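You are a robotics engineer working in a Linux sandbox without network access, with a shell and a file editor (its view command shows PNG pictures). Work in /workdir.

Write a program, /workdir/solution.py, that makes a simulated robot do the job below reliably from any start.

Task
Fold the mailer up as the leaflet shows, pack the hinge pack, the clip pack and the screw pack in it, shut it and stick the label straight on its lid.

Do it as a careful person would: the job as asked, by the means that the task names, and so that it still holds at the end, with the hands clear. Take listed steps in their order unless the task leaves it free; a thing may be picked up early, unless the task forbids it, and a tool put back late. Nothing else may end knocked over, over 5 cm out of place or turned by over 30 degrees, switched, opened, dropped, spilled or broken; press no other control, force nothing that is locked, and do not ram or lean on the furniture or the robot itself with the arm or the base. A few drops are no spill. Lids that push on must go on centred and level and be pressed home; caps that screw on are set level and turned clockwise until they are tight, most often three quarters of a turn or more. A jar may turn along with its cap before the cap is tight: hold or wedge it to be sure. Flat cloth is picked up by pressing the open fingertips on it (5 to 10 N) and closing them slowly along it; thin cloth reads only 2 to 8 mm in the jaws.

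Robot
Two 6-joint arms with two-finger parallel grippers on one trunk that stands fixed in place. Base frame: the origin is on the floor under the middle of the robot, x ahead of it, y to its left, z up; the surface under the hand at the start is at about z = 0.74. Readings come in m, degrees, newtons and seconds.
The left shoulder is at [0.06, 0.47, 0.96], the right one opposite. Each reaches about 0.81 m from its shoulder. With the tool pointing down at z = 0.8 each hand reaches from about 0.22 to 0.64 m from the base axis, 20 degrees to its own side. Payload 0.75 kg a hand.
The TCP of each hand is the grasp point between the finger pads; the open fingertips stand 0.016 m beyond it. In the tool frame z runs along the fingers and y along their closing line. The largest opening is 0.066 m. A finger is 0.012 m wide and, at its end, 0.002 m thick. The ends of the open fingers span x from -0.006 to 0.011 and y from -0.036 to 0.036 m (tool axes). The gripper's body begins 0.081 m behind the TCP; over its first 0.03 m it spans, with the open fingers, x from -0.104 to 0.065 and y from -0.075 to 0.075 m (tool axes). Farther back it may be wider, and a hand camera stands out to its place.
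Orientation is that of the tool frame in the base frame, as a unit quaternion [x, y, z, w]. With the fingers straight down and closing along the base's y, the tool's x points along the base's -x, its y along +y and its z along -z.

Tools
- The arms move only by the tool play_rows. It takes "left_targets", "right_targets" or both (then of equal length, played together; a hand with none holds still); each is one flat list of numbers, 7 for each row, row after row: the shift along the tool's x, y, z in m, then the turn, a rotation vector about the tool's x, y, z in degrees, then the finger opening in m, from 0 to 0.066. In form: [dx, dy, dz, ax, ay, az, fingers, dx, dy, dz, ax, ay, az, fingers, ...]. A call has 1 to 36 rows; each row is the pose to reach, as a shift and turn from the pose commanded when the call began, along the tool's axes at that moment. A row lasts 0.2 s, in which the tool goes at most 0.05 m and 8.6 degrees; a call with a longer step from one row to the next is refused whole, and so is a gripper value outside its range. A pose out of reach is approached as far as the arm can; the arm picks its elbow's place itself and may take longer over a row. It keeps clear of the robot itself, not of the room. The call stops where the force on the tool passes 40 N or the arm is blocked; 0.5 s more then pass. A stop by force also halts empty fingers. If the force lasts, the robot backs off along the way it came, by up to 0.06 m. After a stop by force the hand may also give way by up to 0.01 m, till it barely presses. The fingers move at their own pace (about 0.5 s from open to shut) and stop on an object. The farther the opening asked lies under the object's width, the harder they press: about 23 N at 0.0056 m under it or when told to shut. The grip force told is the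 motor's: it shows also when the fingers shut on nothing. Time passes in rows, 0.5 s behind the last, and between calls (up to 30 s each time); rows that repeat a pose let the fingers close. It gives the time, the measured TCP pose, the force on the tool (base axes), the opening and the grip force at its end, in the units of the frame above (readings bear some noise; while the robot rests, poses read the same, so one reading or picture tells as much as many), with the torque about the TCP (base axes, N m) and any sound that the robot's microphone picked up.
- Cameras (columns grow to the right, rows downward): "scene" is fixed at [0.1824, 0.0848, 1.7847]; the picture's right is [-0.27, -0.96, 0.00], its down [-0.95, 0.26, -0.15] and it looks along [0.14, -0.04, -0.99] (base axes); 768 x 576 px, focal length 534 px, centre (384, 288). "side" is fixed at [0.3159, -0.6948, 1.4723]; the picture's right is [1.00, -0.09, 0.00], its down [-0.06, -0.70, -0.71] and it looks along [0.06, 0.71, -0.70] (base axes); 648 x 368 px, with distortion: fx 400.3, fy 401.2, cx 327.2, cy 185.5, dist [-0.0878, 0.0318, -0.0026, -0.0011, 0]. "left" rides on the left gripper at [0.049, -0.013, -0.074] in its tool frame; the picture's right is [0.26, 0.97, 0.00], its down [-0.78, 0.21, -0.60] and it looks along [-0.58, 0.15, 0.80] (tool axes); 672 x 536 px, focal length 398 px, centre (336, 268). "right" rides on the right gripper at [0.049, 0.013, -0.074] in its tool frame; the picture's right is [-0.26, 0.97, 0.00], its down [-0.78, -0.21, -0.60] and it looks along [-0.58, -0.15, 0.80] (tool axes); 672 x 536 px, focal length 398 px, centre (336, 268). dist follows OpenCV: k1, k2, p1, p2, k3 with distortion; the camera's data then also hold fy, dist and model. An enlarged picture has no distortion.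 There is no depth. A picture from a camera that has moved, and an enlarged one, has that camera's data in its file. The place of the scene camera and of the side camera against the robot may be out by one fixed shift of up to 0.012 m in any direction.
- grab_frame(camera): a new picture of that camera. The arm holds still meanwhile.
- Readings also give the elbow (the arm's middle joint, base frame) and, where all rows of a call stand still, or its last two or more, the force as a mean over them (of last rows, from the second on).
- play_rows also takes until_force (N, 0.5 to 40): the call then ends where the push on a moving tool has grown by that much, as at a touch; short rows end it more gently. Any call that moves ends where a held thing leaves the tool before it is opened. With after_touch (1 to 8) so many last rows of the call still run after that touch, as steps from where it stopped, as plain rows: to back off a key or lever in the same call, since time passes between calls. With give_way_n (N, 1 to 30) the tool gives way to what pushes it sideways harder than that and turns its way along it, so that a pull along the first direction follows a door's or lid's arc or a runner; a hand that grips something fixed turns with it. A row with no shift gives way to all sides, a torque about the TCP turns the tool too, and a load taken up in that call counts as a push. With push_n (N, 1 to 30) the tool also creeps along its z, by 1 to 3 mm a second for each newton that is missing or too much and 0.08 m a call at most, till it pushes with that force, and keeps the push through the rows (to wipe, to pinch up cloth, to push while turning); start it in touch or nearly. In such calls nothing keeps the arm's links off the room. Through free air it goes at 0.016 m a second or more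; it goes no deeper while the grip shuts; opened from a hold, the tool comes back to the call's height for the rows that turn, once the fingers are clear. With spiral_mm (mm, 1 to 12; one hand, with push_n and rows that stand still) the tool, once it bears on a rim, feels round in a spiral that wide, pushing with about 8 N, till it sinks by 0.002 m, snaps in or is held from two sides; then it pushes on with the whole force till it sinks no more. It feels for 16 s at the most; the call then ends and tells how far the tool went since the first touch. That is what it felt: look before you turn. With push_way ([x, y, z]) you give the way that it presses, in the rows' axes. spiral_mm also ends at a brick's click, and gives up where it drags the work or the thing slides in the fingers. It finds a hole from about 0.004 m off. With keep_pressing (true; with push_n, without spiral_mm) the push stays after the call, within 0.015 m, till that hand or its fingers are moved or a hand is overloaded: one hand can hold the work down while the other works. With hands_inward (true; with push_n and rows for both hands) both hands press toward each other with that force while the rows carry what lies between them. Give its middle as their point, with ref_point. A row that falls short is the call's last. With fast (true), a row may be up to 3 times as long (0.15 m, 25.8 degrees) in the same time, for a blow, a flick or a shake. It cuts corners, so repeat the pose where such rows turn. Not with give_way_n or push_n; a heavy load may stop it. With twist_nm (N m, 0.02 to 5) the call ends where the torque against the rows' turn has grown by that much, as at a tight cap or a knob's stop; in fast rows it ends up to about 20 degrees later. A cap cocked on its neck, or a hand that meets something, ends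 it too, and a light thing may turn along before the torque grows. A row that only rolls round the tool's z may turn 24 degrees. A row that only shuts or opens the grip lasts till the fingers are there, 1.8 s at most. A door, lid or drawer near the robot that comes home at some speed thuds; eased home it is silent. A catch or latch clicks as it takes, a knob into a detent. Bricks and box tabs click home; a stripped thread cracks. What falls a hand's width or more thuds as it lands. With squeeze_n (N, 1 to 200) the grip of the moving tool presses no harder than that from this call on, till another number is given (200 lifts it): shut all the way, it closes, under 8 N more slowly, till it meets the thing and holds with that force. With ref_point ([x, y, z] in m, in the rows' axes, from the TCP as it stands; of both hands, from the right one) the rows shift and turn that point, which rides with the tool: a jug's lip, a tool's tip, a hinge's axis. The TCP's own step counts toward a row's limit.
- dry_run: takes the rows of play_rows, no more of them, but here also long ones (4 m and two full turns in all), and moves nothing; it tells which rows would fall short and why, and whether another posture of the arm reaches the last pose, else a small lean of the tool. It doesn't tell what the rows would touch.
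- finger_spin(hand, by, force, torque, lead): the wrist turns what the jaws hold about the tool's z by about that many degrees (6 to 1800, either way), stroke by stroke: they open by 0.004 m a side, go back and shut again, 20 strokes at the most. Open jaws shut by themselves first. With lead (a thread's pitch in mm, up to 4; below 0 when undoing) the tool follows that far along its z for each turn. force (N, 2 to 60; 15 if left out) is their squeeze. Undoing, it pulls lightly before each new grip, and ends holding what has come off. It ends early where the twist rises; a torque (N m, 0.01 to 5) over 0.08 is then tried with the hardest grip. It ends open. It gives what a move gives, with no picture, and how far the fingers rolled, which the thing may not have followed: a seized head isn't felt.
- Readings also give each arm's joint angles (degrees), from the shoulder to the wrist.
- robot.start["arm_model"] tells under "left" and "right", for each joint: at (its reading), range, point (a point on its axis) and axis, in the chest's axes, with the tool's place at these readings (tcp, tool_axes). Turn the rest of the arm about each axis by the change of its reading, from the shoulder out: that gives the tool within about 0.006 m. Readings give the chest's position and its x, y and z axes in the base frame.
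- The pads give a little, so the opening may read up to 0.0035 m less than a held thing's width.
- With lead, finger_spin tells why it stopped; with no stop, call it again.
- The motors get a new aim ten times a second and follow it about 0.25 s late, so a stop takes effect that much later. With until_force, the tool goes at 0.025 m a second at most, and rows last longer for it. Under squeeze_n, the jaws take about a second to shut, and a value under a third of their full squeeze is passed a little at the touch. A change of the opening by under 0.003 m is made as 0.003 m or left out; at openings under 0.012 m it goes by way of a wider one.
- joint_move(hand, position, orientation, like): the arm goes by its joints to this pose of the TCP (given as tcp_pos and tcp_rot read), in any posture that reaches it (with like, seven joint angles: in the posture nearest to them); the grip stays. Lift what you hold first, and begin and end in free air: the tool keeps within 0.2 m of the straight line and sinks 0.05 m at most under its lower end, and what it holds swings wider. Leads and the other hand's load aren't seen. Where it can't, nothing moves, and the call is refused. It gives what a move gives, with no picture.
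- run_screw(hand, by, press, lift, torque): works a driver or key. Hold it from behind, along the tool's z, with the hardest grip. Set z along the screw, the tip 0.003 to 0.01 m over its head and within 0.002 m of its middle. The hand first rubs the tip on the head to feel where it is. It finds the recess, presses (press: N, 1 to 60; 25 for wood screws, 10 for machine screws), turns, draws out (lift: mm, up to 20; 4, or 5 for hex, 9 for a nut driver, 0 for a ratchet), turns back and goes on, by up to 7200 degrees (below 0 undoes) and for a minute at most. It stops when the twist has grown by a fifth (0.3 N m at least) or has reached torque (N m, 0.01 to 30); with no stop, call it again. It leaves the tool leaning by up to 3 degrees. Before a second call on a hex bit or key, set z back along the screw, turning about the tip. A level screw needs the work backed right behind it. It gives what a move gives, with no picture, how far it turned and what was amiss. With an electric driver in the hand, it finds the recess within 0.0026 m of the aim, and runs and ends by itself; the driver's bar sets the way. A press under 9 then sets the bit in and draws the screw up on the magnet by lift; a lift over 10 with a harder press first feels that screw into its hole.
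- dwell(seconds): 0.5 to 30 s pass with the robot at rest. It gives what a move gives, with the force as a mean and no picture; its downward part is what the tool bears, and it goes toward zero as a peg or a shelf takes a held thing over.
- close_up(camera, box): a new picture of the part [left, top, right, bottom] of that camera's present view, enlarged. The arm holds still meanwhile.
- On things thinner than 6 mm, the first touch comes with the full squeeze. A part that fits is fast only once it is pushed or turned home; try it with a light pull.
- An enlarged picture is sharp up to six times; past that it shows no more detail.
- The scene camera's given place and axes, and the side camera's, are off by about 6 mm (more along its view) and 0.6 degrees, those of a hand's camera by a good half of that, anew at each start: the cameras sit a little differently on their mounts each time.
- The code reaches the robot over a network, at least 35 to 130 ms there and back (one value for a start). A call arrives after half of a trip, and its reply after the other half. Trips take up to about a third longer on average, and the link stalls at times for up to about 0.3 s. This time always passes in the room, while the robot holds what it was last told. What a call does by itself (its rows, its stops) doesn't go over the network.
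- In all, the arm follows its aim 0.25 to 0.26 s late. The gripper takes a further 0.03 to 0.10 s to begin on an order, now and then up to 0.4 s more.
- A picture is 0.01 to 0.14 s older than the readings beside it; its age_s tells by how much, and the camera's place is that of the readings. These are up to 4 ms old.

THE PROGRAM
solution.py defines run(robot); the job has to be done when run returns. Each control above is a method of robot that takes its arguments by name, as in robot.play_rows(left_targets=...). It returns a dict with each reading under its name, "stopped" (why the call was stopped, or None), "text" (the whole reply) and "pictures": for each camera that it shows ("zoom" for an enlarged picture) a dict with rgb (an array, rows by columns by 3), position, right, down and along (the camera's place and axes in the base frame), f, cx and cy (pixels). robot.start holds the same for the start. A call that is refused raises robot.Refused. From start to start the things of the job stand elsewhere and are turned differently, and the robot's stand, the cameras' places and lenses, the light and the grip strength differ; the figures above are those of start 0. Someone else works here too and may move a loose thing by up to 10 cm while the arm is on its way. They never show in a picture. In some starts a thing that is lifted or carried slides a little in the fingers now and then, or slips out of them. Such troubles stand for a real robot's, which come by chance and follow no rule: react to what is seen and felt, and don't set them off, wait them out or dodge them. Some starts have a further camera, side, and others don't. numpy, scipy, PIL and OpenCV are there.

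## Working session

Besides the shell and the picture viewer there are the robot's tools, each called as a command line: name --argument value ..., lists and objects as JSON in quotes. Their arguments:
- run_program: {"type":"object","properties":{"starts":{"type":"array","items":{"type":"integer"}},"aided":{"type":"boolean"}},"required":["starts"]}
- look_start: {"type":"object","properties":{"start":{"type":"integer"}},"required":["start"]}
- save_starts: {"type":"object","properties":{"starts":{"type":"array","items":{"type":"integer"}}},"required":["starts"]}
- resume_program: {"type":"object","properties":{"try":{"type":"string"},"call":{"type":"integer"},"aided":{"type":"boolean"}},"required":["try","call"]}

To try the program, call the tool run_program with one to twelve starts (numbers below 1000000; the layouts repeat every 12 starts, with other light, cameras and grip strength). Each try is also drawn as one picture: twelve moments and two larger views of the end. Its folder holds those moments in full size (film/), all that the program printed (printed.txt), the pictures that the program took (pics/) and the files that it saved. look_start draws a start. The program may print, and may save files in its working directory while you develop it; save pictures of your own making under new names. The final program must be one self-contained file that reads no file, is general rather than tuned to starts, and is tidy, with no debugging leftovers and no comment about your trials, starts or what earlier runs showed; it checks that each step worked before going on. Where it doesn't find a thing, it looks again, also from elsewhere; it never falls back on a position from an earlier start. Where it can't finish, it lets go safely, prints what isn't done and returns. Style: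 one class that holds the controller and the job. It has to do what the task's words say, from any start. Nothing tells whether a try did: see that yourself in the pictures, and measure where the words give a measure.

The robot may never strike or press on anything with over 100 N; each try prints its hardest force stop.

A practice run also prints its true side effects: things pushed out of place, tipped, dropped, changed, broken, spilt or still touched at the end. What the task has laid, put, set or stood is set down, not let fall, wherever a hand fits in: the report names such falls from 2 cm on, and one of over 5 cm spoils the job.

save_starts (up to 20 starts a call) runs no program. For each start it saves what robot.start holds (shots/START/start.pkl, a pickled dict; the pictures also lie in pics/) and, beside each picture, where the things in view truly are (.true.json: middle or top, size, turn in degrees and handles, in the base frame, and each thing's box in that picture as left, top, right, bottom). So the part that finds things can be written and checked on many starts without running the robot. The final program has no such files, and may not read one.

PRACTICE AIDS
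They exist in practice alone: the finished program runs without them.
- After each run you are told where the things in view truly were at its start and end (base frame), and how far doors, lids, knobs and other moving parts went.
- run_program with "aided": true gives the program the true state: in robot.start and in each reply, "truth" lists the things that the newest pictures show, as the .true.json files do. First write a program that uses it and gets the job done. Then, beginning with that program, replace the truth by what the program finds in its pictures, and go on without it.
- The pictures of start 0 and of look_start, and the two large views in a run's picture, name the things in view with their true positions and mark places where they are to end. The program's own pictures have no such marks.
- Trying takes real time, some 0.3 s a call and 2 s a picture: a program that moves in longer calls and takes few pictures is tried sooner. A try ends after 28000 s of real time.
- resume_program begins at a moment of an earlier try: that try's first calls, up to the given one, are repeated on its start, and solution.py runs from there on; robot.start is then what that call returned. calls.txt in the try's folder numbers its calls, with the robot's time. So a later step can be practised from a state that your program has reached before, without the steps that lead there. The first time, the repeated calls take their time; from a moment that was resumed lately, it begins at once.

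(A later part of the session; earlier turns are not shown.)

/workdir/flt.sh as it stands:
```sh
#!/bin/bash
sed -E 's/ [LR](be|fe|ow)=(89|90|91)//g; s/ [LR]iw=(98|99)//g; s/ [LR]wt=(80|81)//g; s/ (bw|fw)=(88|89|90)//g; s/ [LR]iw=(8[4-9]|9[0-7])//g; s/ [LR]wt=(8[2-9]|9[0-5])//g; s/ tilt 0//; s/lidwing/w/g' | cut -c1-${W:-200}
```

View /workdir/tmp/a.png

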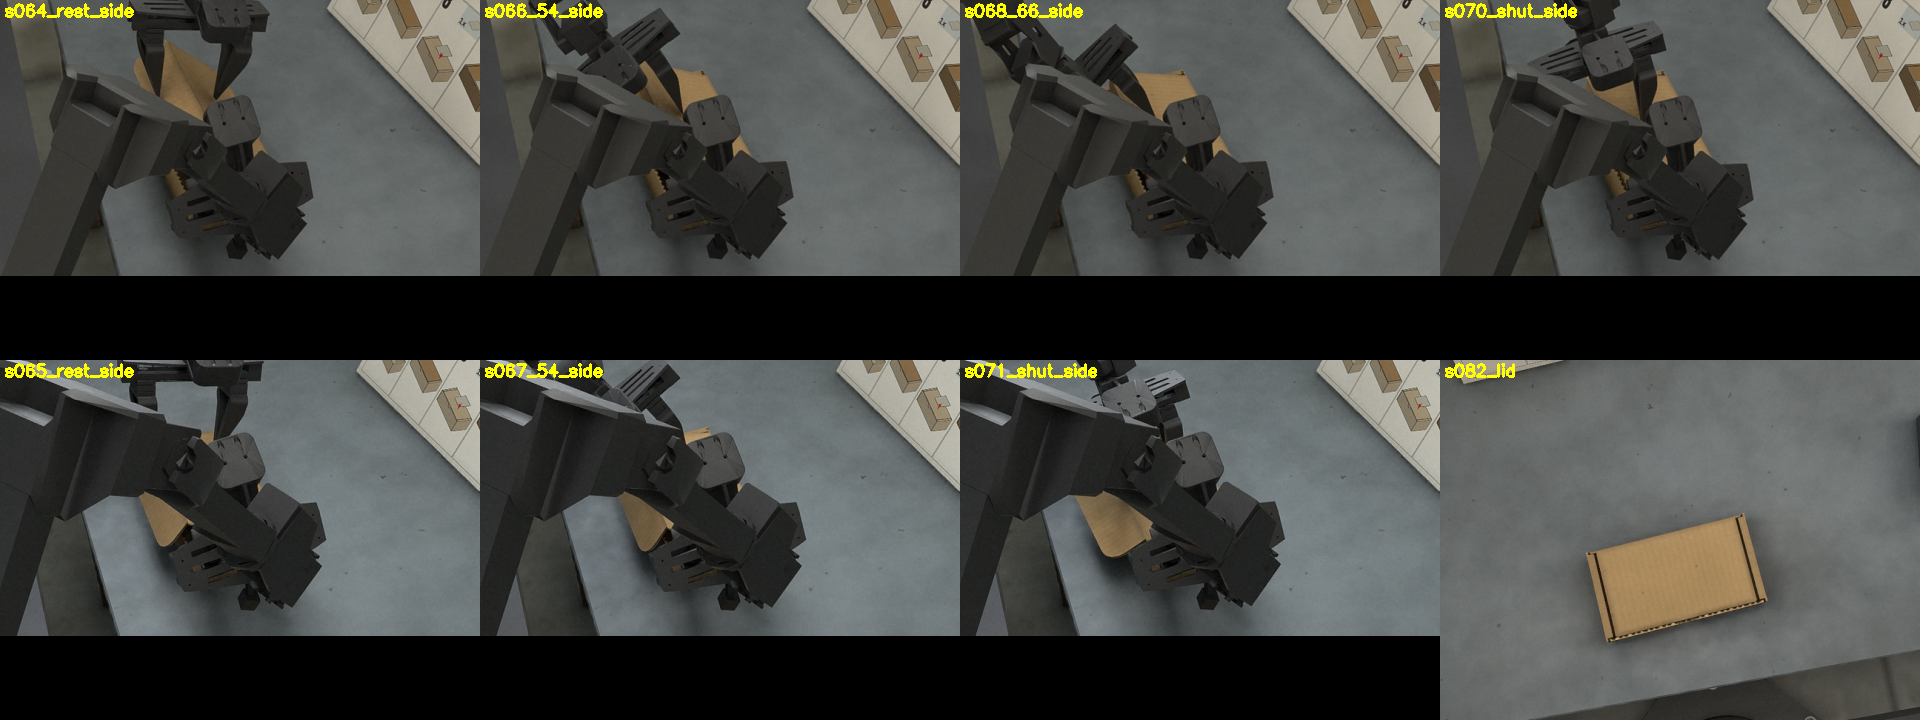

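```bash
cd /workdir && ls && wc -l src/* && cat b.sh r.sh sm.sh seg.sh pic.sh
```

```text
__pycache__
b.sh
dev
flt.sh
lr.sh
mk.sh
pic.sh
pics
r.sh
runs
seg.sh
shots
sm.sh
solution.py
src
start0
tmp
   352 src/a_head.py
   260 src/b_ctl.py
   200 src/c_cal.py
   161 src/c_see.py
   126 src/d_place.py
   144 src/dev.py
   217 src/e_fold.py
   167 src/f_pack.py
    96 src/g_shut.py
   121 src/h_label.py
    69 src/i_job.py
  1913 total
#!/bin/bash
cd /workdir; cat src/[a-y]_*.py src/dev.py $1 > solution.py; python3 -m py_compile solution.py; date +%T
#!/bin/bash
# r.sh 'until' : build a solution that resumes at the matching checkpoint and stops after that step
cd /workdir; echo "def main(robot):
    finish(resume(robot, ${1:+\"$1\"}))" > dev/r.py; ./b.sh dev/r.py
#!/bin/bash
# summary of all starts of a run number
cd /workdir; for d in $(ls -d runs/$1_start* | sort -V); do echo "--- $d"; grep -E '^=====|^Trouble|^NOT DONE|^ALL DONE|Error|^labelled|^clicks [^2]|^slide|STOP.*(force|block)' $d/log.txt | sed -E 's/^===== (the )?(.*) 0 [0-9]+ [0-9.]+$/\2;/; s/^===== (the )?(.*) ([1-9]) ([0-9]+) [0-9.]+$/**\2 \3@\4;/' | cut -c1-150 | tr '\n' ' ' | sed -E 's/raising the lid; front wall; back wall;/walls;/; s/(left|right) ears; (left|right) side wall; (left|right) inner wall;/\1 end;/g'; echo; done
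#!/bin/bash
# [T=1] seg.sh run_start 'from pattern' nlines
cd /workdir; grep -v '^== check' runs/$1/log.txt | grep -v "^${T:+ZZ}~" | sed -n "/$2/,\$p" | head -${3:-40} | ./flt.sh | cut -c1-${W:-165}
#!/bin/bash
# pic.sh run_start cols width glob... -> tmp/a.png
cd /workdir/runs/$1; c=$2; w=$3; shift 3; python3 ../../dev/mont.py ../../tmp/a.png $c $w $(for g in "$@"; do ls $g 2>/dev/null; done)
```

```bash
cd /workdir && cat src/a_head.py src/b_ctl.py
```

```text
"""Fold a roll-end mailer, pack three packs in it, shut it and label it."""
import re
from itertools import product

import cv2
import numpy as np
from scipy.ndimage import map_coordinates
from scipy.optimize import least_squares
from scipy.spatial.transform import Rotation

A = np.array
HANDS = ("left", "right")
SIDE = {"left": -1, "right": 1}     # the end of the mailer (sign of its x) that a hand serves
OTHER = {"left": "right", "right": "left"}

# Lengths are in mm and angles in degrees. The mailer's frame has its origin on the table
# under the middle of the floor, x along the long side and y towards the lid.
TABLE = 740.0
TIP = A([1.5, 0, 16])               # middle of the finger ends, in the tool frame
JOINT_MIN = A([-175, -104, 2, -175, -105, -175.0])
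JOINT_MAX = A([175, 70, 178, 175, 126, 175.0])
STIFFNESS = A([43, 265, 227, 10.4, 37, 10.4])   # N m per radian
# How far out an arm may be: its joint zeros, its shoulder, the seat of its fingers and its camera's mount.
ARM_SPREAD = A([1, 0.7, 0.7, 3, 3, 4, 5, 5, 3, 2.5, 2.5, 2.5, 0.4, 0.4, 0.1, 4, 4, 4, 1, 1, 1])
# A finger: half its width and its thickness at the end, and the slopes of its four faces.
FINGER = (4.92, 2.02, 0.09, 0.425, 0.35, 0.2)
# A hand as boxes, from its fingertips: three stretches of the shut fingers, rail, the two cameras, body.
HAND_BOXES = A([((-10, -9, -20), (8, 9, 0)), ((-20, -20, -50), (14, 20, -20)), ((-30, -36, -97), (20, 36, -50)),
                ((-35, -76, -125), (20, 76, -97)), ((30, -24, -112), (64, 24, -82)), ((-115, -22, -160), (-40, 22, -97)),
                ((-38, -32, -250), (38, 32, -125))])
HAND = np.vstack([np.stack(np.meshgrid(*(np.linspace(a, b, 2 + (b - a) // 20) for a, b in zip(*box))), -1).reshape(-1, 3)
                  for box in HAND_BOXES])
# What stands round the work place: the edge of the robot's stand and the leaflet.
ROOM = A([(180, y, 833) for y in range(-600, 600, 15)]
         + [(615 + 0.45 * z, y, TABLE + z) for y in range(-300, 300, 20) for z in range(0, 260, 20)])
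# Azimuth, pitch, roll and place of the right hand for calibration; the left hand mirrors them.
SURVEY = [(230, 80, 0, 160, 140, 70), (200, 50, 0, -40, 100, 110), (110, 60, -120, 180, -20, 150),
          (160, 80, 30, 160, -60, 80), (160, 40, 150, 220, -20, 150), (220, 40, 150, 140, 20, 150),
          (140, 50, 120, -80, 160, 110), (110, 50, 0, 40, 20, 110)]
UP = A([0, 0, 1.0])
SET = 0.6                           # the share of a fold that a crease keeps when it is held a while
# Where the middle of the mailer's floor is brought: while it is flat, for its left end, and for the rest.
HOME, LEFT_WORK, RIGHT_WORK = A([(338, -15.0), (380, -15), (380, 40)])
# Each pack: its strongest colour and by how much at least, its size, and its place on the mailer's floor.
PACKS = {"hinge pack": (2, 0.28, (70, 42, 17), (46, 6)), "clip pack": (1, 0.2, (70, 36, 17), (-49, 6)),
         "screw pack": (0, 0.45, (55, 36, 17), (-3, 6))}
CUBE = A(list(product((-0.5, 0.5), (-0.5, 0.5), (0, 1))))
PACK_TOP = A(list(product(np.linspace(-0.5, 0.5, 6), np.linspace(-0.5, 0.5, 4), [1])))
# Points round the label with their outward normals; the height of its feeder; its place on the lid.
LABEL_RIM, LABEL_OUT = A([((side * 30, y, 0), (side, 0, 0)) for side in (-1, 1) for y in range(-39, 40, 3)]
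                         + [((x, end * 42.5, 0), (0, end, 0)) for end in (-1, 1) for x in range(-27, 28, 3)]).swapaxes(0, 1)
FEEDER_HEIGHT = 75
LABEL_PLACE = A([20, 2, 56.5])


def turn(axis, angle):
    c, s = np.cos(np.radians(angle)), np.sin(np.radians(angle))
    return A({"x": [[1, 0, 0], [0, c, -s], [0, s, c]], "y": [[c, 0, s], [0, 1, 0], [-s, 0, c]],
              "z": [[c, -s, 0], [s, c, 0], [0, 0, 1]]}[axis])


def rotation(vector):
    return Rotation.from_rotvec(vector, degrees=True).as_matrix()


def rotvec(matrix):
    return Rotation.from_matrix(matrix).as_rotvec(degrees=True)


def norm(v):
    return np.linalg.norm(v, axis=-1)


def unit(v):
    return v / (norm(v)[..., None] + 1e-9)


def wrap(angle, period=360):
    return (angle + period / 2) % period - period / 2


def chain(hand, q):
    """Joint axes, joint points, fingertip place and tool axes for six joint angles."""
    m = SIDE[hand]
    shoulder = A([60, -470.0 * m, 960])
    r0 = turn("z", m * q[0])
    r1 = r0 @ turn("y", q[1])
    r2 = r1 @ turn("y", q[2])
    r3 = r2 @ turn("z", m * q[3])
    tool = r3 @ turn("y", q[4]) @ turn("z", m * q[5])
    elbow = shoulder + r1 @ A([60, 0, 300.0])
    wrist = elbow + 300 * r2[:, 2]
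    axes = A([[0, 0, m], r0[:, 1], r0[:, 1], m * r2[:, 2], r3[:, 1], m * tool[:, 2]])
    return axes, A([shoulder, shoulder, elbow, wrist, wrist, wrist]), wrist + tool @ (TIP + [0, 0, 200]), tool


def forward(hand, q):
    return chain(hand, q)[2:]


def inverse(hand, place, tool, bent=1):
    """The joint angles that put the fingertips there, with the wrist bent down (1) or up (-1), or None."""
    m = SIDE[hand]
    w = place - tool @ (TIP + [0, 0, 200]) - [60, -470.0 * m, 960]
    upper, out = np.hypot(60, 300), np.hypot(w[0], w[1])
    c = (w @ w - upper ** 2 - 300 ** 2) / (600 * upper)
    if abs(c) > 1:
        return None
    bend, kink = np.arccos(c), np.arctan2(60, 300)
    lean = np.arctan2(out, w[2]) - np.arctan2(300 * np.sin(bend), upper + 300 * np.cos(bend))
    q0, q1, q2 = np.degrees([np.arctan2(w[1], w[0]), lean - kink, bend + kink])
    r = (turn("z", q0) @ turn("y", q1 + q2)).T @ tool
    q3, q5 = np.degrees([np.arctan2(bent * r[1, 2], bent * r[0, 2]), np.arctan2(bent * r[2, 1], -bent * r[2, 0])])
    q = A([m * q0, q1, q2, m * q3, bent * np.degrees(np.arccos(np.clip(r[2, 2], -1, 1))), m * q5])
    return q if (q >= JOINT_MIN).all() and (q <= JOINT_MAX).all() else None


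def yielding(hand, q, force):
    """Per joint: how far it yields to gravity and to the tool's push, and its friction band."""
    axes, points, tip, tool = chain(hand, q)
    shoulder, elbow, wrist = points[1:4]
    masses = [(1, 0.8, shoulder + 0.7 * (elbow - shoulder)), (2, 0.55, elbow + 0.6 * (wrist - elbow)),
              (4, 0.15, wrist + 45 * tool[:, 2]), (5, 0.59, wrist + tool @ A([-27, 0, 111]))]
    load = np.zeros(6)
    for last, mass, centre in masses:
        load[:last + 1] += (axes * np.cross(centre - points, [0, 0, -0.00981 * mass])).sum(1)[:last + 1]
    push = (axes * np.cross(tip - points, force / 1000)).sum(1)
    sag = A([0, 0.175, 0.183, 0.35, 0.22, 0]) * load
    band = A([0.27, 0.155, 0.122, 0.17, 0.17, 0.29]) + A([0, 0.091, 0.112, 0, 0, 0]) * abs(load)
    return sag - np.degrees(push / STIFFNESS), band


def pointing(azimuth, pitch, roll=0):
    """Tool axes that point at that azimuth and so far below level; at roll 0 the jaws close level."""
    return turn("z", azimuth) @ turn("y", 90 + pitch) @ turn("z", roll)


def clearance(points, place, tool, opening=0, laden=False):
    """How far a hand in this pose, with a pack in it if it is laden, stays from the nearest of these points."""
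    points = (points - place) @ tool
    wider = np.outer([1, 1, 1, 0, 0, 0, 0], [0, opening / 2, 0])
    wider[0] += laden * A([28, 0, 12])
    beyond = np.maximum(HAND_BOXES[:, 0] - wider - points[:, None], points[:, None] - HAND_BOXES[:, 1] - wider)
    return norm(beyond.clip(0)).min()


def posed(hand, place, azimuth, pitch, roll=0):
    """A place and tool axes given for the right hand, mirrored if it is the left one."""
    m = SIDE[hand]
    return A(place, float) * [m, 1, 1], pointing(90 + m * (azimuth - 90), pitch, m * roll)


# The die-cut blank: half its outline, and the slots in its floor.
HALF = [(0, -98), (6, -99.5), (10, -104), (11.5, -109), (95.5, -109), (95.5, -107.3), (119.5, -105.5),
        (145, -91.5), (145, -60.5), (140.5, -56.5), (98, -56.5), (98, -54), (104, -55.3), (153.3, -55.3),
        (153.3, -51.8), (160.5, -51.5), (212.7, -48.5), (212.7, -39), (215.7, -36.5), (215.7, -20),
        (212.7, -17.5), (212.7, 17.5), (215.7, 20), (215.7, 36.5), (212.7, 39), (212.7, 48.5), (160.5, 51.5),
        (153.3, 51.8), (153.3, 55.3), (104, 55.3), (98, 54), (98, 56.5), (140.5, 56.5), (145, 60.5), (145, 91.5),
        (119.5, 105.5), (95.5, 107.3), (95.5, 109), (87.5, 109), (87.5, 111), (99, 114), (108, 120.5),
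        (116.5, 130), (126, 143), (132.7, 155), (132.7, 190.5), (87.5, 206), (87.5, 213), (82, 213), (82, 238),
        (80.5, 246), (75.5, 253.5), (68.5, 258.5), (60, 260.5), (0, 260.5)]
OUTLINE = A(HALF + [(-x, y) for x, y in HALF[-2:0:-1]])
SLOTS = [A([(x - 2.2, y - 11), (x - 2.2, y + 11), (x + 2.2, y + 11), (x + 2.2, y - 11)])
         for x in (-91.3, 91.3) for y in (-28, 28)]


# The panels of the right half: parent, a point of the crease, the way outward from it, and the outline.
SHAPES = {
    "floor": (None, (0, 0), (0, 0), [(98, -54), (98, 54)]),
    "front": ("floor", (0, -54), (0, -1), [(0, -98), (6, -99.5), (11.5, -109), (95.5, -109), (95.5, -54)]),
    "back": ("floor", (0, 54), (0, 1), [(95.5, 54), (95.5, 109)]),
    "lid": ("back", (0, 109), (0, 1), [(87.5, 109), (87.5, 213)]),
    "tuck": ("lid", (0, 213), (0, 1), [(82, 213), (82, 238), (80.5, 246), (75.5, 253.5), (68.5, 258.5), (60, 260.5)]),
    "front ear": ("front", (95.5, 0), (1, 0), [(95.5, -107.3), (119.5, -105.5), (145, -91.5), (145, -60.5),
                                               (140.5, -56.5), (95.5, -56.5)]),
    "back ear": ("back", (95.5, 0), (1, 0), [(95.5, 56.5), (140.5, 56.5), (145, 60.5), (145, 91.5), (119.5, 105.5),
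                                             (95.5, 107.3)]),
    "wing": ("lid", (87.5, 0), (1, 0), [(87.5, 111), (99, 114), (108, 120.5), (116.5, 130), (126, 143), (132.7, 155),
                                        (132.7, 190.5), (87.5, 206)]),
    "outer": ("floor", (98, 0), (1, 0), [(98, -55), (153.3, -55.3), (153.3, 55.3), (98, 55)]),
    "top": ("outer", (153.3, 0), (1, 0), [(153.3, -51.8), (160.3, -51.5), (160.3, 51.5), (153.3, 51.8)]),
    "inner": ("top", (160.3, 0), (1, 0), [(160.3, -51.5), (212.7, -48.5), (212.7, 48.5), (160.3, 51.5)]),
}


def flat_panels():
    """Each panel's parent, hinge point, way outward and outline; side panels go by (name, side)."""
    found = {}
    for name, (parent, point, outward, outline) in SHAPES.items():
        for side in ((-1, 1) if outward[0] else (0,)):
            key, flip = ((name, side), [side, 1]) if side else (name, [1, 1])
            shape = A(outline) * flip if side else np.vstack([outline, A(outline)[::-1] * [-1, 1]])
            found[key] = (parent if parent in found else (parent, side), np.r_[A(point) * flip, 1.5], A(outward) * flip, shape)
    return found


PANELS = flat_panels()
# The cut edges of each panel, as pairs of points in the middle of the card's thickness.
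CUTS = {key: A([[(*a, 1.5), (*b, 1.5)] for a, b in zip(shape, np.roll(shape, -1, 0))
                if norm(b - a) > 4 and cv2.pointPolygonTest(OUTLINE.astype(np.float32), tuple((a + b) / 2), True) < 1.5]).reshape(-1, 2, 3)
        for key, (*_, shape) in PANELS.items()}


def dots(shape, pitch):
    """Points that cover a polygon."""
    low, high = shape.min(0), shape.max(0)
    grid = product(*(np.linspace(a, b, 2 + int((b - a) / pitch)) for a, b in zip(low, high)))
    return A([*shape, *(p for p in grid if cv2.pointPolygonTest(shape.astype(np.float32), p, True) > -1)])


DOTS = {key: dots(shape, 12) for key, (*_, shape) in PANELS.items()}
# Points round each panel: the panel's number, the place on the flat blank and the way along the rim.
RIM_PANEL, RIM, RIM_ALONG = map(A, zip(*(
    (k, [*point, 1.5], [*unit(b - a), 0]) for k, (*_, shape) in enumerate(PANELS.values())
    for a, b in zip(shape, np.roll(shape, -1, 0)) for point in np.linspace(a, b, 1 + round(norm(b - a) / 5))[1:-1])))


# How the outer wall, top and inner wall of a side may stand, from flat to locked.
SIDE_STATES = [(0, 0, 0), (0, 0, 25), (0, 20, 10), (20, 30, 10), (35, 38, 15), (50, 38, 10), (50, 42, 20), (50, 46, 40),
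               (50, 46, 65), (65, 50, 20), (65, 50, 60), (90, 90, 90)]


# How lid and tuck flap may stand once the flap is creased, from upright to shut.
LID_STATES = [{"lid": lid, "tuck": 64 if lid < 66 else 88} for lid in range(0, 91, 3)]


def side_folds(side, angles):
    return {(name, side): float(angle) for name, angle in zip(("outer", "top", "inner"), angles)}


def panels(folds):
    """Axes, shift and flat outline of each panel for these crease angles."""
    found = {}
    for key, (parent, hinge, outward, shape) in PANELS.items():
        axes, shift = found.get(parent, (np.eye(3), np.zeros(3)))[:2]
        fold = turn("y", -outward[0] * folds.get(key, 0)) if outward[0] else turn("x", outward[1] * folds.get(key, 0))
        found[key] = (axes @ fold, shift + axes @ (hinge - fold @ hinge), shape)
    return found


def spot(folds, panel, x, y, z=1.5):
    """Where a point of the flat blank comes to lie."""
    axes, shift, _ = panels(folds)[panel]
    return axes @ [x, y, z] + shift


# Strokes of the right hand that fold a panel; the left hand mirrors them. Each row: the crease's angle; the
# point that the finger touches, as on the flat blank; azimuth, pitch and roll of the hand; its opening; its push.
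PAGE = [(0, 104, 180, 9.7, 180, 36, 90, 66, 0), (10, 104.5, 179, 16, 173, 24, 72, 66, 0.8),
        (20, 105, 178, 18.5, 171, 16, 60, 66, 1.1), (50, 105, 178, 18.5, 172, 16, 35, 66, 1.1),
        (90, 105, 178, 18.5, 168, 16, 10, 66, 1.1)]
BACK = [(40, 80, 185, 3, 187, 8, 45, 0, 1), (70, 80, 185, 5, 200, 10, 30, 0, 1), (90, 80, 185, 5, 205, 15, 20, 0, 1),
        (130, 80, 185, 6, 203, 35, 0, 0, 1), (170, 80, 185, 7, 198, 55, 0, 0, 1)]
BACK_LOW = [(70, 70, 122, -3, 207, 27, 40, 0, 1.7), (95, 70, 122, -2.5, 217, 33, 40, 0, 1.7),
            (125, 70, 122, -2, 226, 36, 40, 0, 1.7), (152, 70, 122, -1.5, 226, 38, 40, 0, 1.9)]
FRONT = [(20, -25, -97, -14.5, 135, 76, 135, 66, 2.3), (50, -25, -92, -7, 135, 76, 135, 66, 2.3),
         (75, -25, -91, 0, 135, 76, 135, 66, 2.8), (90, -25, -92, 0, 132, 72, 126, 66, 3.2),
         (125, -25, -93, 0, 130, 64, 112, 66, 3.2), (160, -25, -94, 0, 130, 62, 106, 66, 3.4)]
EARS = {"front ear": [(0, 133, -81, -3, 178, 42, 120, 0, 0.9), (45, 133, -81, -2.5, 170, 41, 120, 0, 0.9),
                      (90, 133, -81, -2.5, 169, 40, 112, 0, 0.9), (120, 133, -81, -2.5, 175, 41, 100, 0, 0.9),
                      (150, 133, -81, -2.5, 184, 42, 110, 0, 0.9)],
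        "back ear": [(0, 133, 81, -3, 202, 47, 100, 0, 0.9), (45, 133, 81, -2.5, 188, 40, 100, 0, 0.9),
                     (90, 133, 81, -2.5, 172, 39, 80, 0, 0.9), (150, 133, 81, -2.5, 157, 39, 80, 0, 0.9)]}
WING = [(0, 122, 160, -3, 208, 22, -90, 0, 1.8), (30, 122, 160, -2.5, 200, 22, -90, 0, 1.8),
        (90, 122, 160, -2.5, 180, 22, -90, 0, 1.8), (145, 122, 160, -2.5, 160, 22, -90, 0, 1.8),
        (170, 122, 160, -2.5, 149, 22, -90, 0, 1.8)]
NUDGE = {"back": BACK_LOW, "front": [(0, 76, -100, -3, 90, 75, 0, 0, 0.6)]}
# Strokes that fold a side, in the plane across its creases. Each row: x and z of the finger that works; pitch
# and opening of the hand; the push along x and z. RAISE works with the lower finger and the others with the upper
< truncated lines 270-339 >
...er=1, mode="nearest")
        fall, steps = value[:, 2:-2] if ridge else value[:, :-4] - value[:, 4:], steps[2:-2]
        if hidden is not None:
            fall *= map_coordinates(hidden, where, order=0, mode="nearest")[:, 2:-2] == 0
        j = np.argmax(fall[:, 1:-1] * (1 - 0.3 * (steps[1:-1] / (reach + 1)) ** 2), 1) + 1
        before, peak, after = (fall[np.arange(len(j)), j + k] for k in (-1, 0, 1))
        shift = steps[j] + 0.5 * np.clip((before - after) / (2 * (before - 2 * peak + after) - 1e-9), -1, 1)
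        return at + n * shift[:, None], n, peak * (self.holds(at) & (abs(shift) < reach))


class Trouble(Exception):
    """A step could not be done."""


class Job:
    # ------------------------------------------------------------------ the arms
    def __init__(self, robot):
        self.robot, self.now = robot, robot.start
        self.table = TABLE
        self.origin, self.yaw = A([350, 0, TABLE]), -90.0       # the mailer's frame
        self.zero = {h: np.zeros(6) for h in HANDS}             # true less read joint angles
        self.mount = {h: np.zeros(6) for h in HANDS}            # true less told place of a hand camera
        self.scene_fix = np.zeros(6)
        self.shift = {h: np.zeros(3) for h in HANDS}            # true less told place of a shoulder
        self.wrist = {h: np.zeros(6) for h in HANDS}            # true less told seat of the fingers
        self.folds = dict.fromkeys(list(PANELS)[1:], 0.0)       # the angle of each crease
        self.room = ROOM                                        # points on other things, in the base frame
        self.grip, self.bent = {h: 66.0 for h in HANDS}, {h: 1 for h in HANDS}
        self.sent, self.goal, self.way, self.trim, self.push = {}, {}, {}, {}, {}
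        self.clicks = 0                                         # how many the microphone has picked up
        self.locked = set()                                     # sides whose tabs have clicked
        self.packs = {}                                         # each pack's foot, yaw and size as last seen
        self.adrift = set()                                     # hands whose command is not exactly known
        for h in HANDS:
            self.push[h] = np.zeros(3)
            self.rest(h)
        self.scene = View(robot.start["pictures"]["scene"])

    def call(self, name, **arguments):
        try:
            reply = getattr(self.robot, name)(**arguments)
        except self.robot.Refused as refusal:
            raise Trouble(str(refusal)) from None
        if "left_tcp_pos" in reply:
            self.now = reply
        self.clicks += sum(heard.count("click") for heard in re.findall("heard:.*", reply["text"]))
        return reply

    def reading(self, h):
        tool = Rotation.from_quat(self.now[h + "_tcp_rot"]).as_matrix()
        return 1000 * A(self.now[h + "_tcp_pos"]) + tool @ TIP, tool

    def joints(self, h):
        """The joint angles as read, refined by the finer reading of the tool's pose."""
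        coarse = np.delete(A(self.now[h + "_joint angles"], float), 2)
        fine = inverse(h, *self.reading(h), np.copysign(1, coarse[4]))
        return fine if fine is not None and abs(fine - coarse).max() < 1 else coarse

    def opening(self, h):
        return 1000 * self.now[h + "_opening"]

    def stopped(self, h):
        """After a stop the robot commands the pose that it measured; an arm that rests on nothing has sagged since."""
        q = self.joints(h)
        self.sent[h] = forward(h, q - (self.push[h][2] > -10) * yielding(h, q, np.zeros(3))[0])
        self.adrift.add(h)

    def rest(self, h):
        """Takes the arm's present pose as its aim."""
        self.stopped(h)
        self.goal[h], self.way[h], self.trim[h], self.push[h] = self.joints(h), np.zeros(6), np.zeros(6), np.zeros(3)

    def anchor(self, h):
        """Rows are relative; in free air, this gives the hand the command that it is thought to have."""
        place, tool = self.sent[h]
        self.call("joint_move", hand=h, position=((place - tool @ TIP) / 1000).tolist(),
                  orientation=Rotation.from_matrix(tool).as_quat().tolist(), like=np.insert(self.goal[h], 2, 0).tolist())
        self.adrift.discard(h)

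    def rebend(self, h, bent):
        """Bends a wrist down (1) or up (-1), high over its own side of the table."""
        if self.bent[h] != bent:
            place = self.local([440, -330 * SIDE[h], self.table + 220])
            tools = {1: pointing(25 * SIDE[h] - self.yaw, 78), -1: pointing(10 * SIDE[h] - self.yaw, 28, 90 * SIDE[h])}
            self.fly(**{h: (place, tools[-bent])})
            self.bent[h] = bent
            q = self.goal[h] = self.solve(h, place, tools[bent])
            self.sent[h] = forward(h, q - yielding(h, q, np.zeros(3))[0])
            self.anchor(h)

    def world(self, place):
        return self.origin + A(place, float) @ turn("z", self.yaw).T

    def local(self, place):
        return (A(place, float) - self.origin) @ turn("z", self.yaw)

    def true_pose(self, h, q):
        place, tool = forward(h, q + self.zero[h])
        return place + self.shift[h] + tool @ self.wrist[h][:3], tool @ rotation(self.wrist[h][3:])

    def pose_at(self, h, q):
        place, tool = self.true_pose(h, q)
        return self.local(place), turn("z", -self.yaw) @ tool

    def pose(self, h):
        """Where the fingertips truly are, in the mailer's frame."""
        return self.pose_at(h, self.joints(h))

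    def aim(self, h):
        return self.pose_at(h, self.goal[h])

    def lag(self, h):
        return self.pose(h)[0] - self.aim(h)[0]

    def solve(self, h, place, tool):
        tool = turn("z", self.yaw) @ tool @ rotation(-self.wrist[h][3:])
        q = inverse(h, self.world(place) - self.shift[h] - tool @ self.wrist[h][:3], tool, self.bent[h])
        return None if q is None else q - self.zero[h]

    def reach(self, h, place, tool):
        """Joint angles for a pose; at the end of the arm's reach the tool leans a little, away from the shoulder."""
        lean = unit(np.cross(tool[:, 2], place - self.local([60, -470 * SIDE[h], 960])))
        for angle in np.arange(0, 12, 0.5):
            q = self.solve(h, place, rotation(angle * lean) @ tool)
            if q is not None:
                return q
        raise Trouble(f"the {h} hand cannot reach {np.round(self.world(place))}")

    def easy(self, h, place, tool):
        """Whether a pose lies well within reach, with the wrist bent enough to be steered."""
        q = self.solve(h, place, tool)
        return q is not None and q[2] > 34 and abs(q[4]) > 24

    def path(self, h, stops, step=30, swing=6.5):
        """Rows (joints, opening, push) through stops of (place, tool axes, opening, push); None keeps one."""
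        rows = []
        last = [*self.aim(h), self.grip[h], self.push[h]]
        for stop in stops:
            stop = list(stop) + [None] * 4
            new = [a if b is None else A(b, float) for a, b in zip(last, stop)]
            spin = rotvec(last[1].T @ new[1])
            n = int(np.ceil(max(1, norm(new[0] - last[0]) / step, norm(spin) / swing, norm(new[3] - last[3]) / 4) - 1e-3))
            for u in np.arange(1, n + 1) / n:
                q = self.reach(h, last[0] + u * (new[0] - last[0]), last[1] @ rotation(u * spin))
                rows.append((q, float(new[2]), last[3] + u * (new[3] - last[3])))
            last = new
        return rows

    @staticmethod
    def sweep(h, q0, q1):
        """Joint angles, row by row, of a quick move through free air."""
        places, tools = zip(*(forward(h, q) for q in np.linspace(q0, q1, 11)))
        pace = max(norm(np.diff(places, axis=0)).max() / 72,
                   max(norm(rotvec(a.T @ b)) for a, b in zip(tools, tools[1:])) / 17)
        n = int(np.ceil(10 * pace)) + 1
        return [q0 + u * (q1 - q0) for u in (np.r_[0.5, np.arange(1.5, n - 1), n - 1] / (n - 1) if n > 1 else [1])]

    def obstacles(self, h, but=None):
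        """Points on all that a hand has to keep clear of, but for the pack of that name."""
        card = np.vstack([DOTS[key] @ axes[:, :2].T + shift + 1.5 * axes[:, 2]
                          for key, (axes, shift, _) in panels(self.folds).items()])
        place, tool = self.aim(OTHER[h])
        return np.vstack([card[card[:, 2] > 6], place + HAND @ tool.T, self.local(self.room)]
                         + [self.local(self.pack_top(name)) for name in self.packs if name != but])

    def route(self, h, place, tool, grip=None, load=None):
        """Rows that take the arm by its joints to a pose, with a detour where the direct way is not clear."""
        grip = self.grip[h] if grip is None else grip
        start, goal, points = self.goal[h], self.reach(h, place, tool), self.obstacles(h, load)
        width = max(grip, self.grip[h], self.opening(h))

        def near(q):
            place, tool = self.pose_at(h, q)
            ways = [(0, 0, 70), (0, -50, 90), (90 * SIDE[h], -30, 60), -90 * tool[:, 2], (0, -40, 170), (120 * SIDE[h], -60, 150)]
            ways = [(0, 0, 30), (70 * SIDE[h], 0, 10), (90 * SIDE[h], -60, 20), (0, -70, 20), *ways[:2]] if load else ways
            return [q] + [v for v in (self.solve(h, place + way, tool) for way in ways) if v is not None]

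        def risk(q0, q1):
            count = 2 + int(abs(q1 - q0).max() / 3)
            poses = [self.pose_at(h, q) for q in np.linspace(q0, q1, count)[1:-1]]
            return sum(max(0, 22 - min(clearance(points, *pose, width, bool(load)), pose[0][2] + 5)) ** 2 / 20
                       for pose in poses) + abs(q1 - q0).max() / 30

        legs = [(start, goal)]
        if risk(start, goal) > abs(goal - start).max() / 30 + 3:
            outs, ins = ([(risk(q, v), v) for v in near(q)] for q in (start, goal))
            (_, out), (_, into) = min(product(outs, ins), key=lambda p: p[0][0] + p[1][0] + risk(p[0][1], p[1][1]))
            legs = [(a, b) for a, b in ((start, out), (out, into), (into, goal)) if a is not b]
        rows = [q for a, b in legs for q in [*self.sweep(h, a, b), b]][:-1]
        return [(q, grip, np.zeros(3)) for q in rows]

    def play(self, plans, ways=None, resume=6, **options):
        """Plays rows for one hand or both, with each joint's sag and friction made up for."""
        count = max(map(len, plans.values()))
        for first in range(0, count, 36):
            targets = {}
            for h, plan in plans.items():
                origin, axes = self.sent[h]
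                origin, targets[h + "_targets"] = origin - axes @ TIP, []
                for k in range(first, min(first + 36, count)):
                    q, self.grip[h], self.push[h] = plan[min(k, len(plan) - 1)]
                    self.way[h] = ways[h] if ways else np.clip(self.way[h] + (q - self.goal[h]) / 0.1, -1, 1)
                    self.goal[h] = q
                    sag, band = yielding(h, q, turn("z", self.yaw) @ self.push[h])
                    place, tool = self.sent[h] = forward(h, q - sag + band * self.way[h] + self.trim[h])
                    shift = (place - tool @ TIP - origin) @ axes / 1000
                    targets[h + "_targets"] += [*map(float, shift), *map(float, rotvec(axes.T @ tool)),
                                                float(np.clip(self.grip[h] / 1000, 0, 0.066))]
            reply = self.call("play_rows", **targets, **options)
            if "held thing" in (reply["stopped"] or "") and resume:
                # Card that yields between the fingers is taken for a thing that slips: go on from there.
                done = first + int(re.search(r"row (\d+)", reply["stopped"])[1]) - 1
                for h in HANDS:
                    self.stopped(h)
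                rest = {h: plans.get(h, [])[done:] or [(self.goal[h], self.grip[h], self.push[h])] for h in HANDS}
                return self.play(rest, resume=resume - 1, **options)
            astray = any(norm(self.lag(h)) > 35 + 5 * norm(self.push[h][:2]) for h in plans)
            if reply["stopped"] or "out of reach" in reply["text"] or astray:
                for h in HANDS if reply["stopped"] else plans:
                    self.rest(h)
                raise Trouble(reply["stopped"] or "a hand fell short of its way")

    def go(self, h, *stops, step=30, swing=6.5, **options):
        """Takes a hand through stops. If the other holds the mailer down, it takes up the sideways push."""
        plans, other = {h: self.path(h, stops, step, swing)}, OTHER[h]
        if self.push[other][2] < -10:
            plans[other] = [(self.goal[other], self.grip[other], self.push[other] + 0.8 * (self.push[h] - push) * [1, 1, 0])
                            for *_, push in plans[h]]
        self.play(plans, **options)

    def fly(self, **poses):
        """Takes hands through free air to (place, tool axes[, opening])."""
        for h in poses:
            self.trim[h] = np.zeros(6)
        self.play({h: self.route(h, *pose) for h, pose in poses.items()}, fast=True)
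        for h in self.adrift & set(poses):
            self.anchor(h)

    def settle(self, *hands, within=0.8, tries=4):
        """Trims the command of hands in free air till they stand where they should."""
        for _ in range(tries):
            plans, ways = {}, {}
            for h in (h for h in hands if norm(self.lag(h)) > within):
                if norm(self.lag(h)) > 18:
                    raise Trouble(f"something is in the {h} hand's way")
                error = self.goal[h] - self.joints(h)
                error *= abs(error) > [0.04, 0.04, 0.05, 0.1, 0.1, 0.3]
                back = (error != 0) & (error * self.way[h] <= 0)
                self.trim[h] = self.trim[h] + np.clip(np.where(back, 0.5, 1) * error, -1, 1)
                plans[h], ways[h] = [(self.goal[h], self.grip[h], self.push[h])], np.where(back, np.sign(error), self.way[h])
            if not plans:
                break
            self.play(plans, ways)

    def park(self, *hands):
        """Takes hands up and aside, out of the scene camera's way."""
        for h in hands:
            self.rebend(h, 1)
        self.fly(**{h: (self.local([300, -400 * SIDE[h], self.table + 230]),
                        pointing(55 * SIDE[h] - self.yaw, 75)) for h in hands})

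    def let_go(self):
        """Takes all pushes off and draws the hands back from the work, the one that holds it down last."""
        for h in sorted(HANDS, key=lambda h: -self.push[h][2]):
            place, tool = self.aim(h)
            ways = (-65 * tool[:, 2] + 10 * UP, 65 * UP, 30 * UP) if place[2] < 170 else ()
            for way in ways:
                try:
                    self.go(h, (None, None, None, 0 * UP), (None, None, min(66, self.opening(h) + 10)), (None,),
                            (place + way,), step=12)
                    break
                except Trouble:
                    place = self.aim(h)[0]
```

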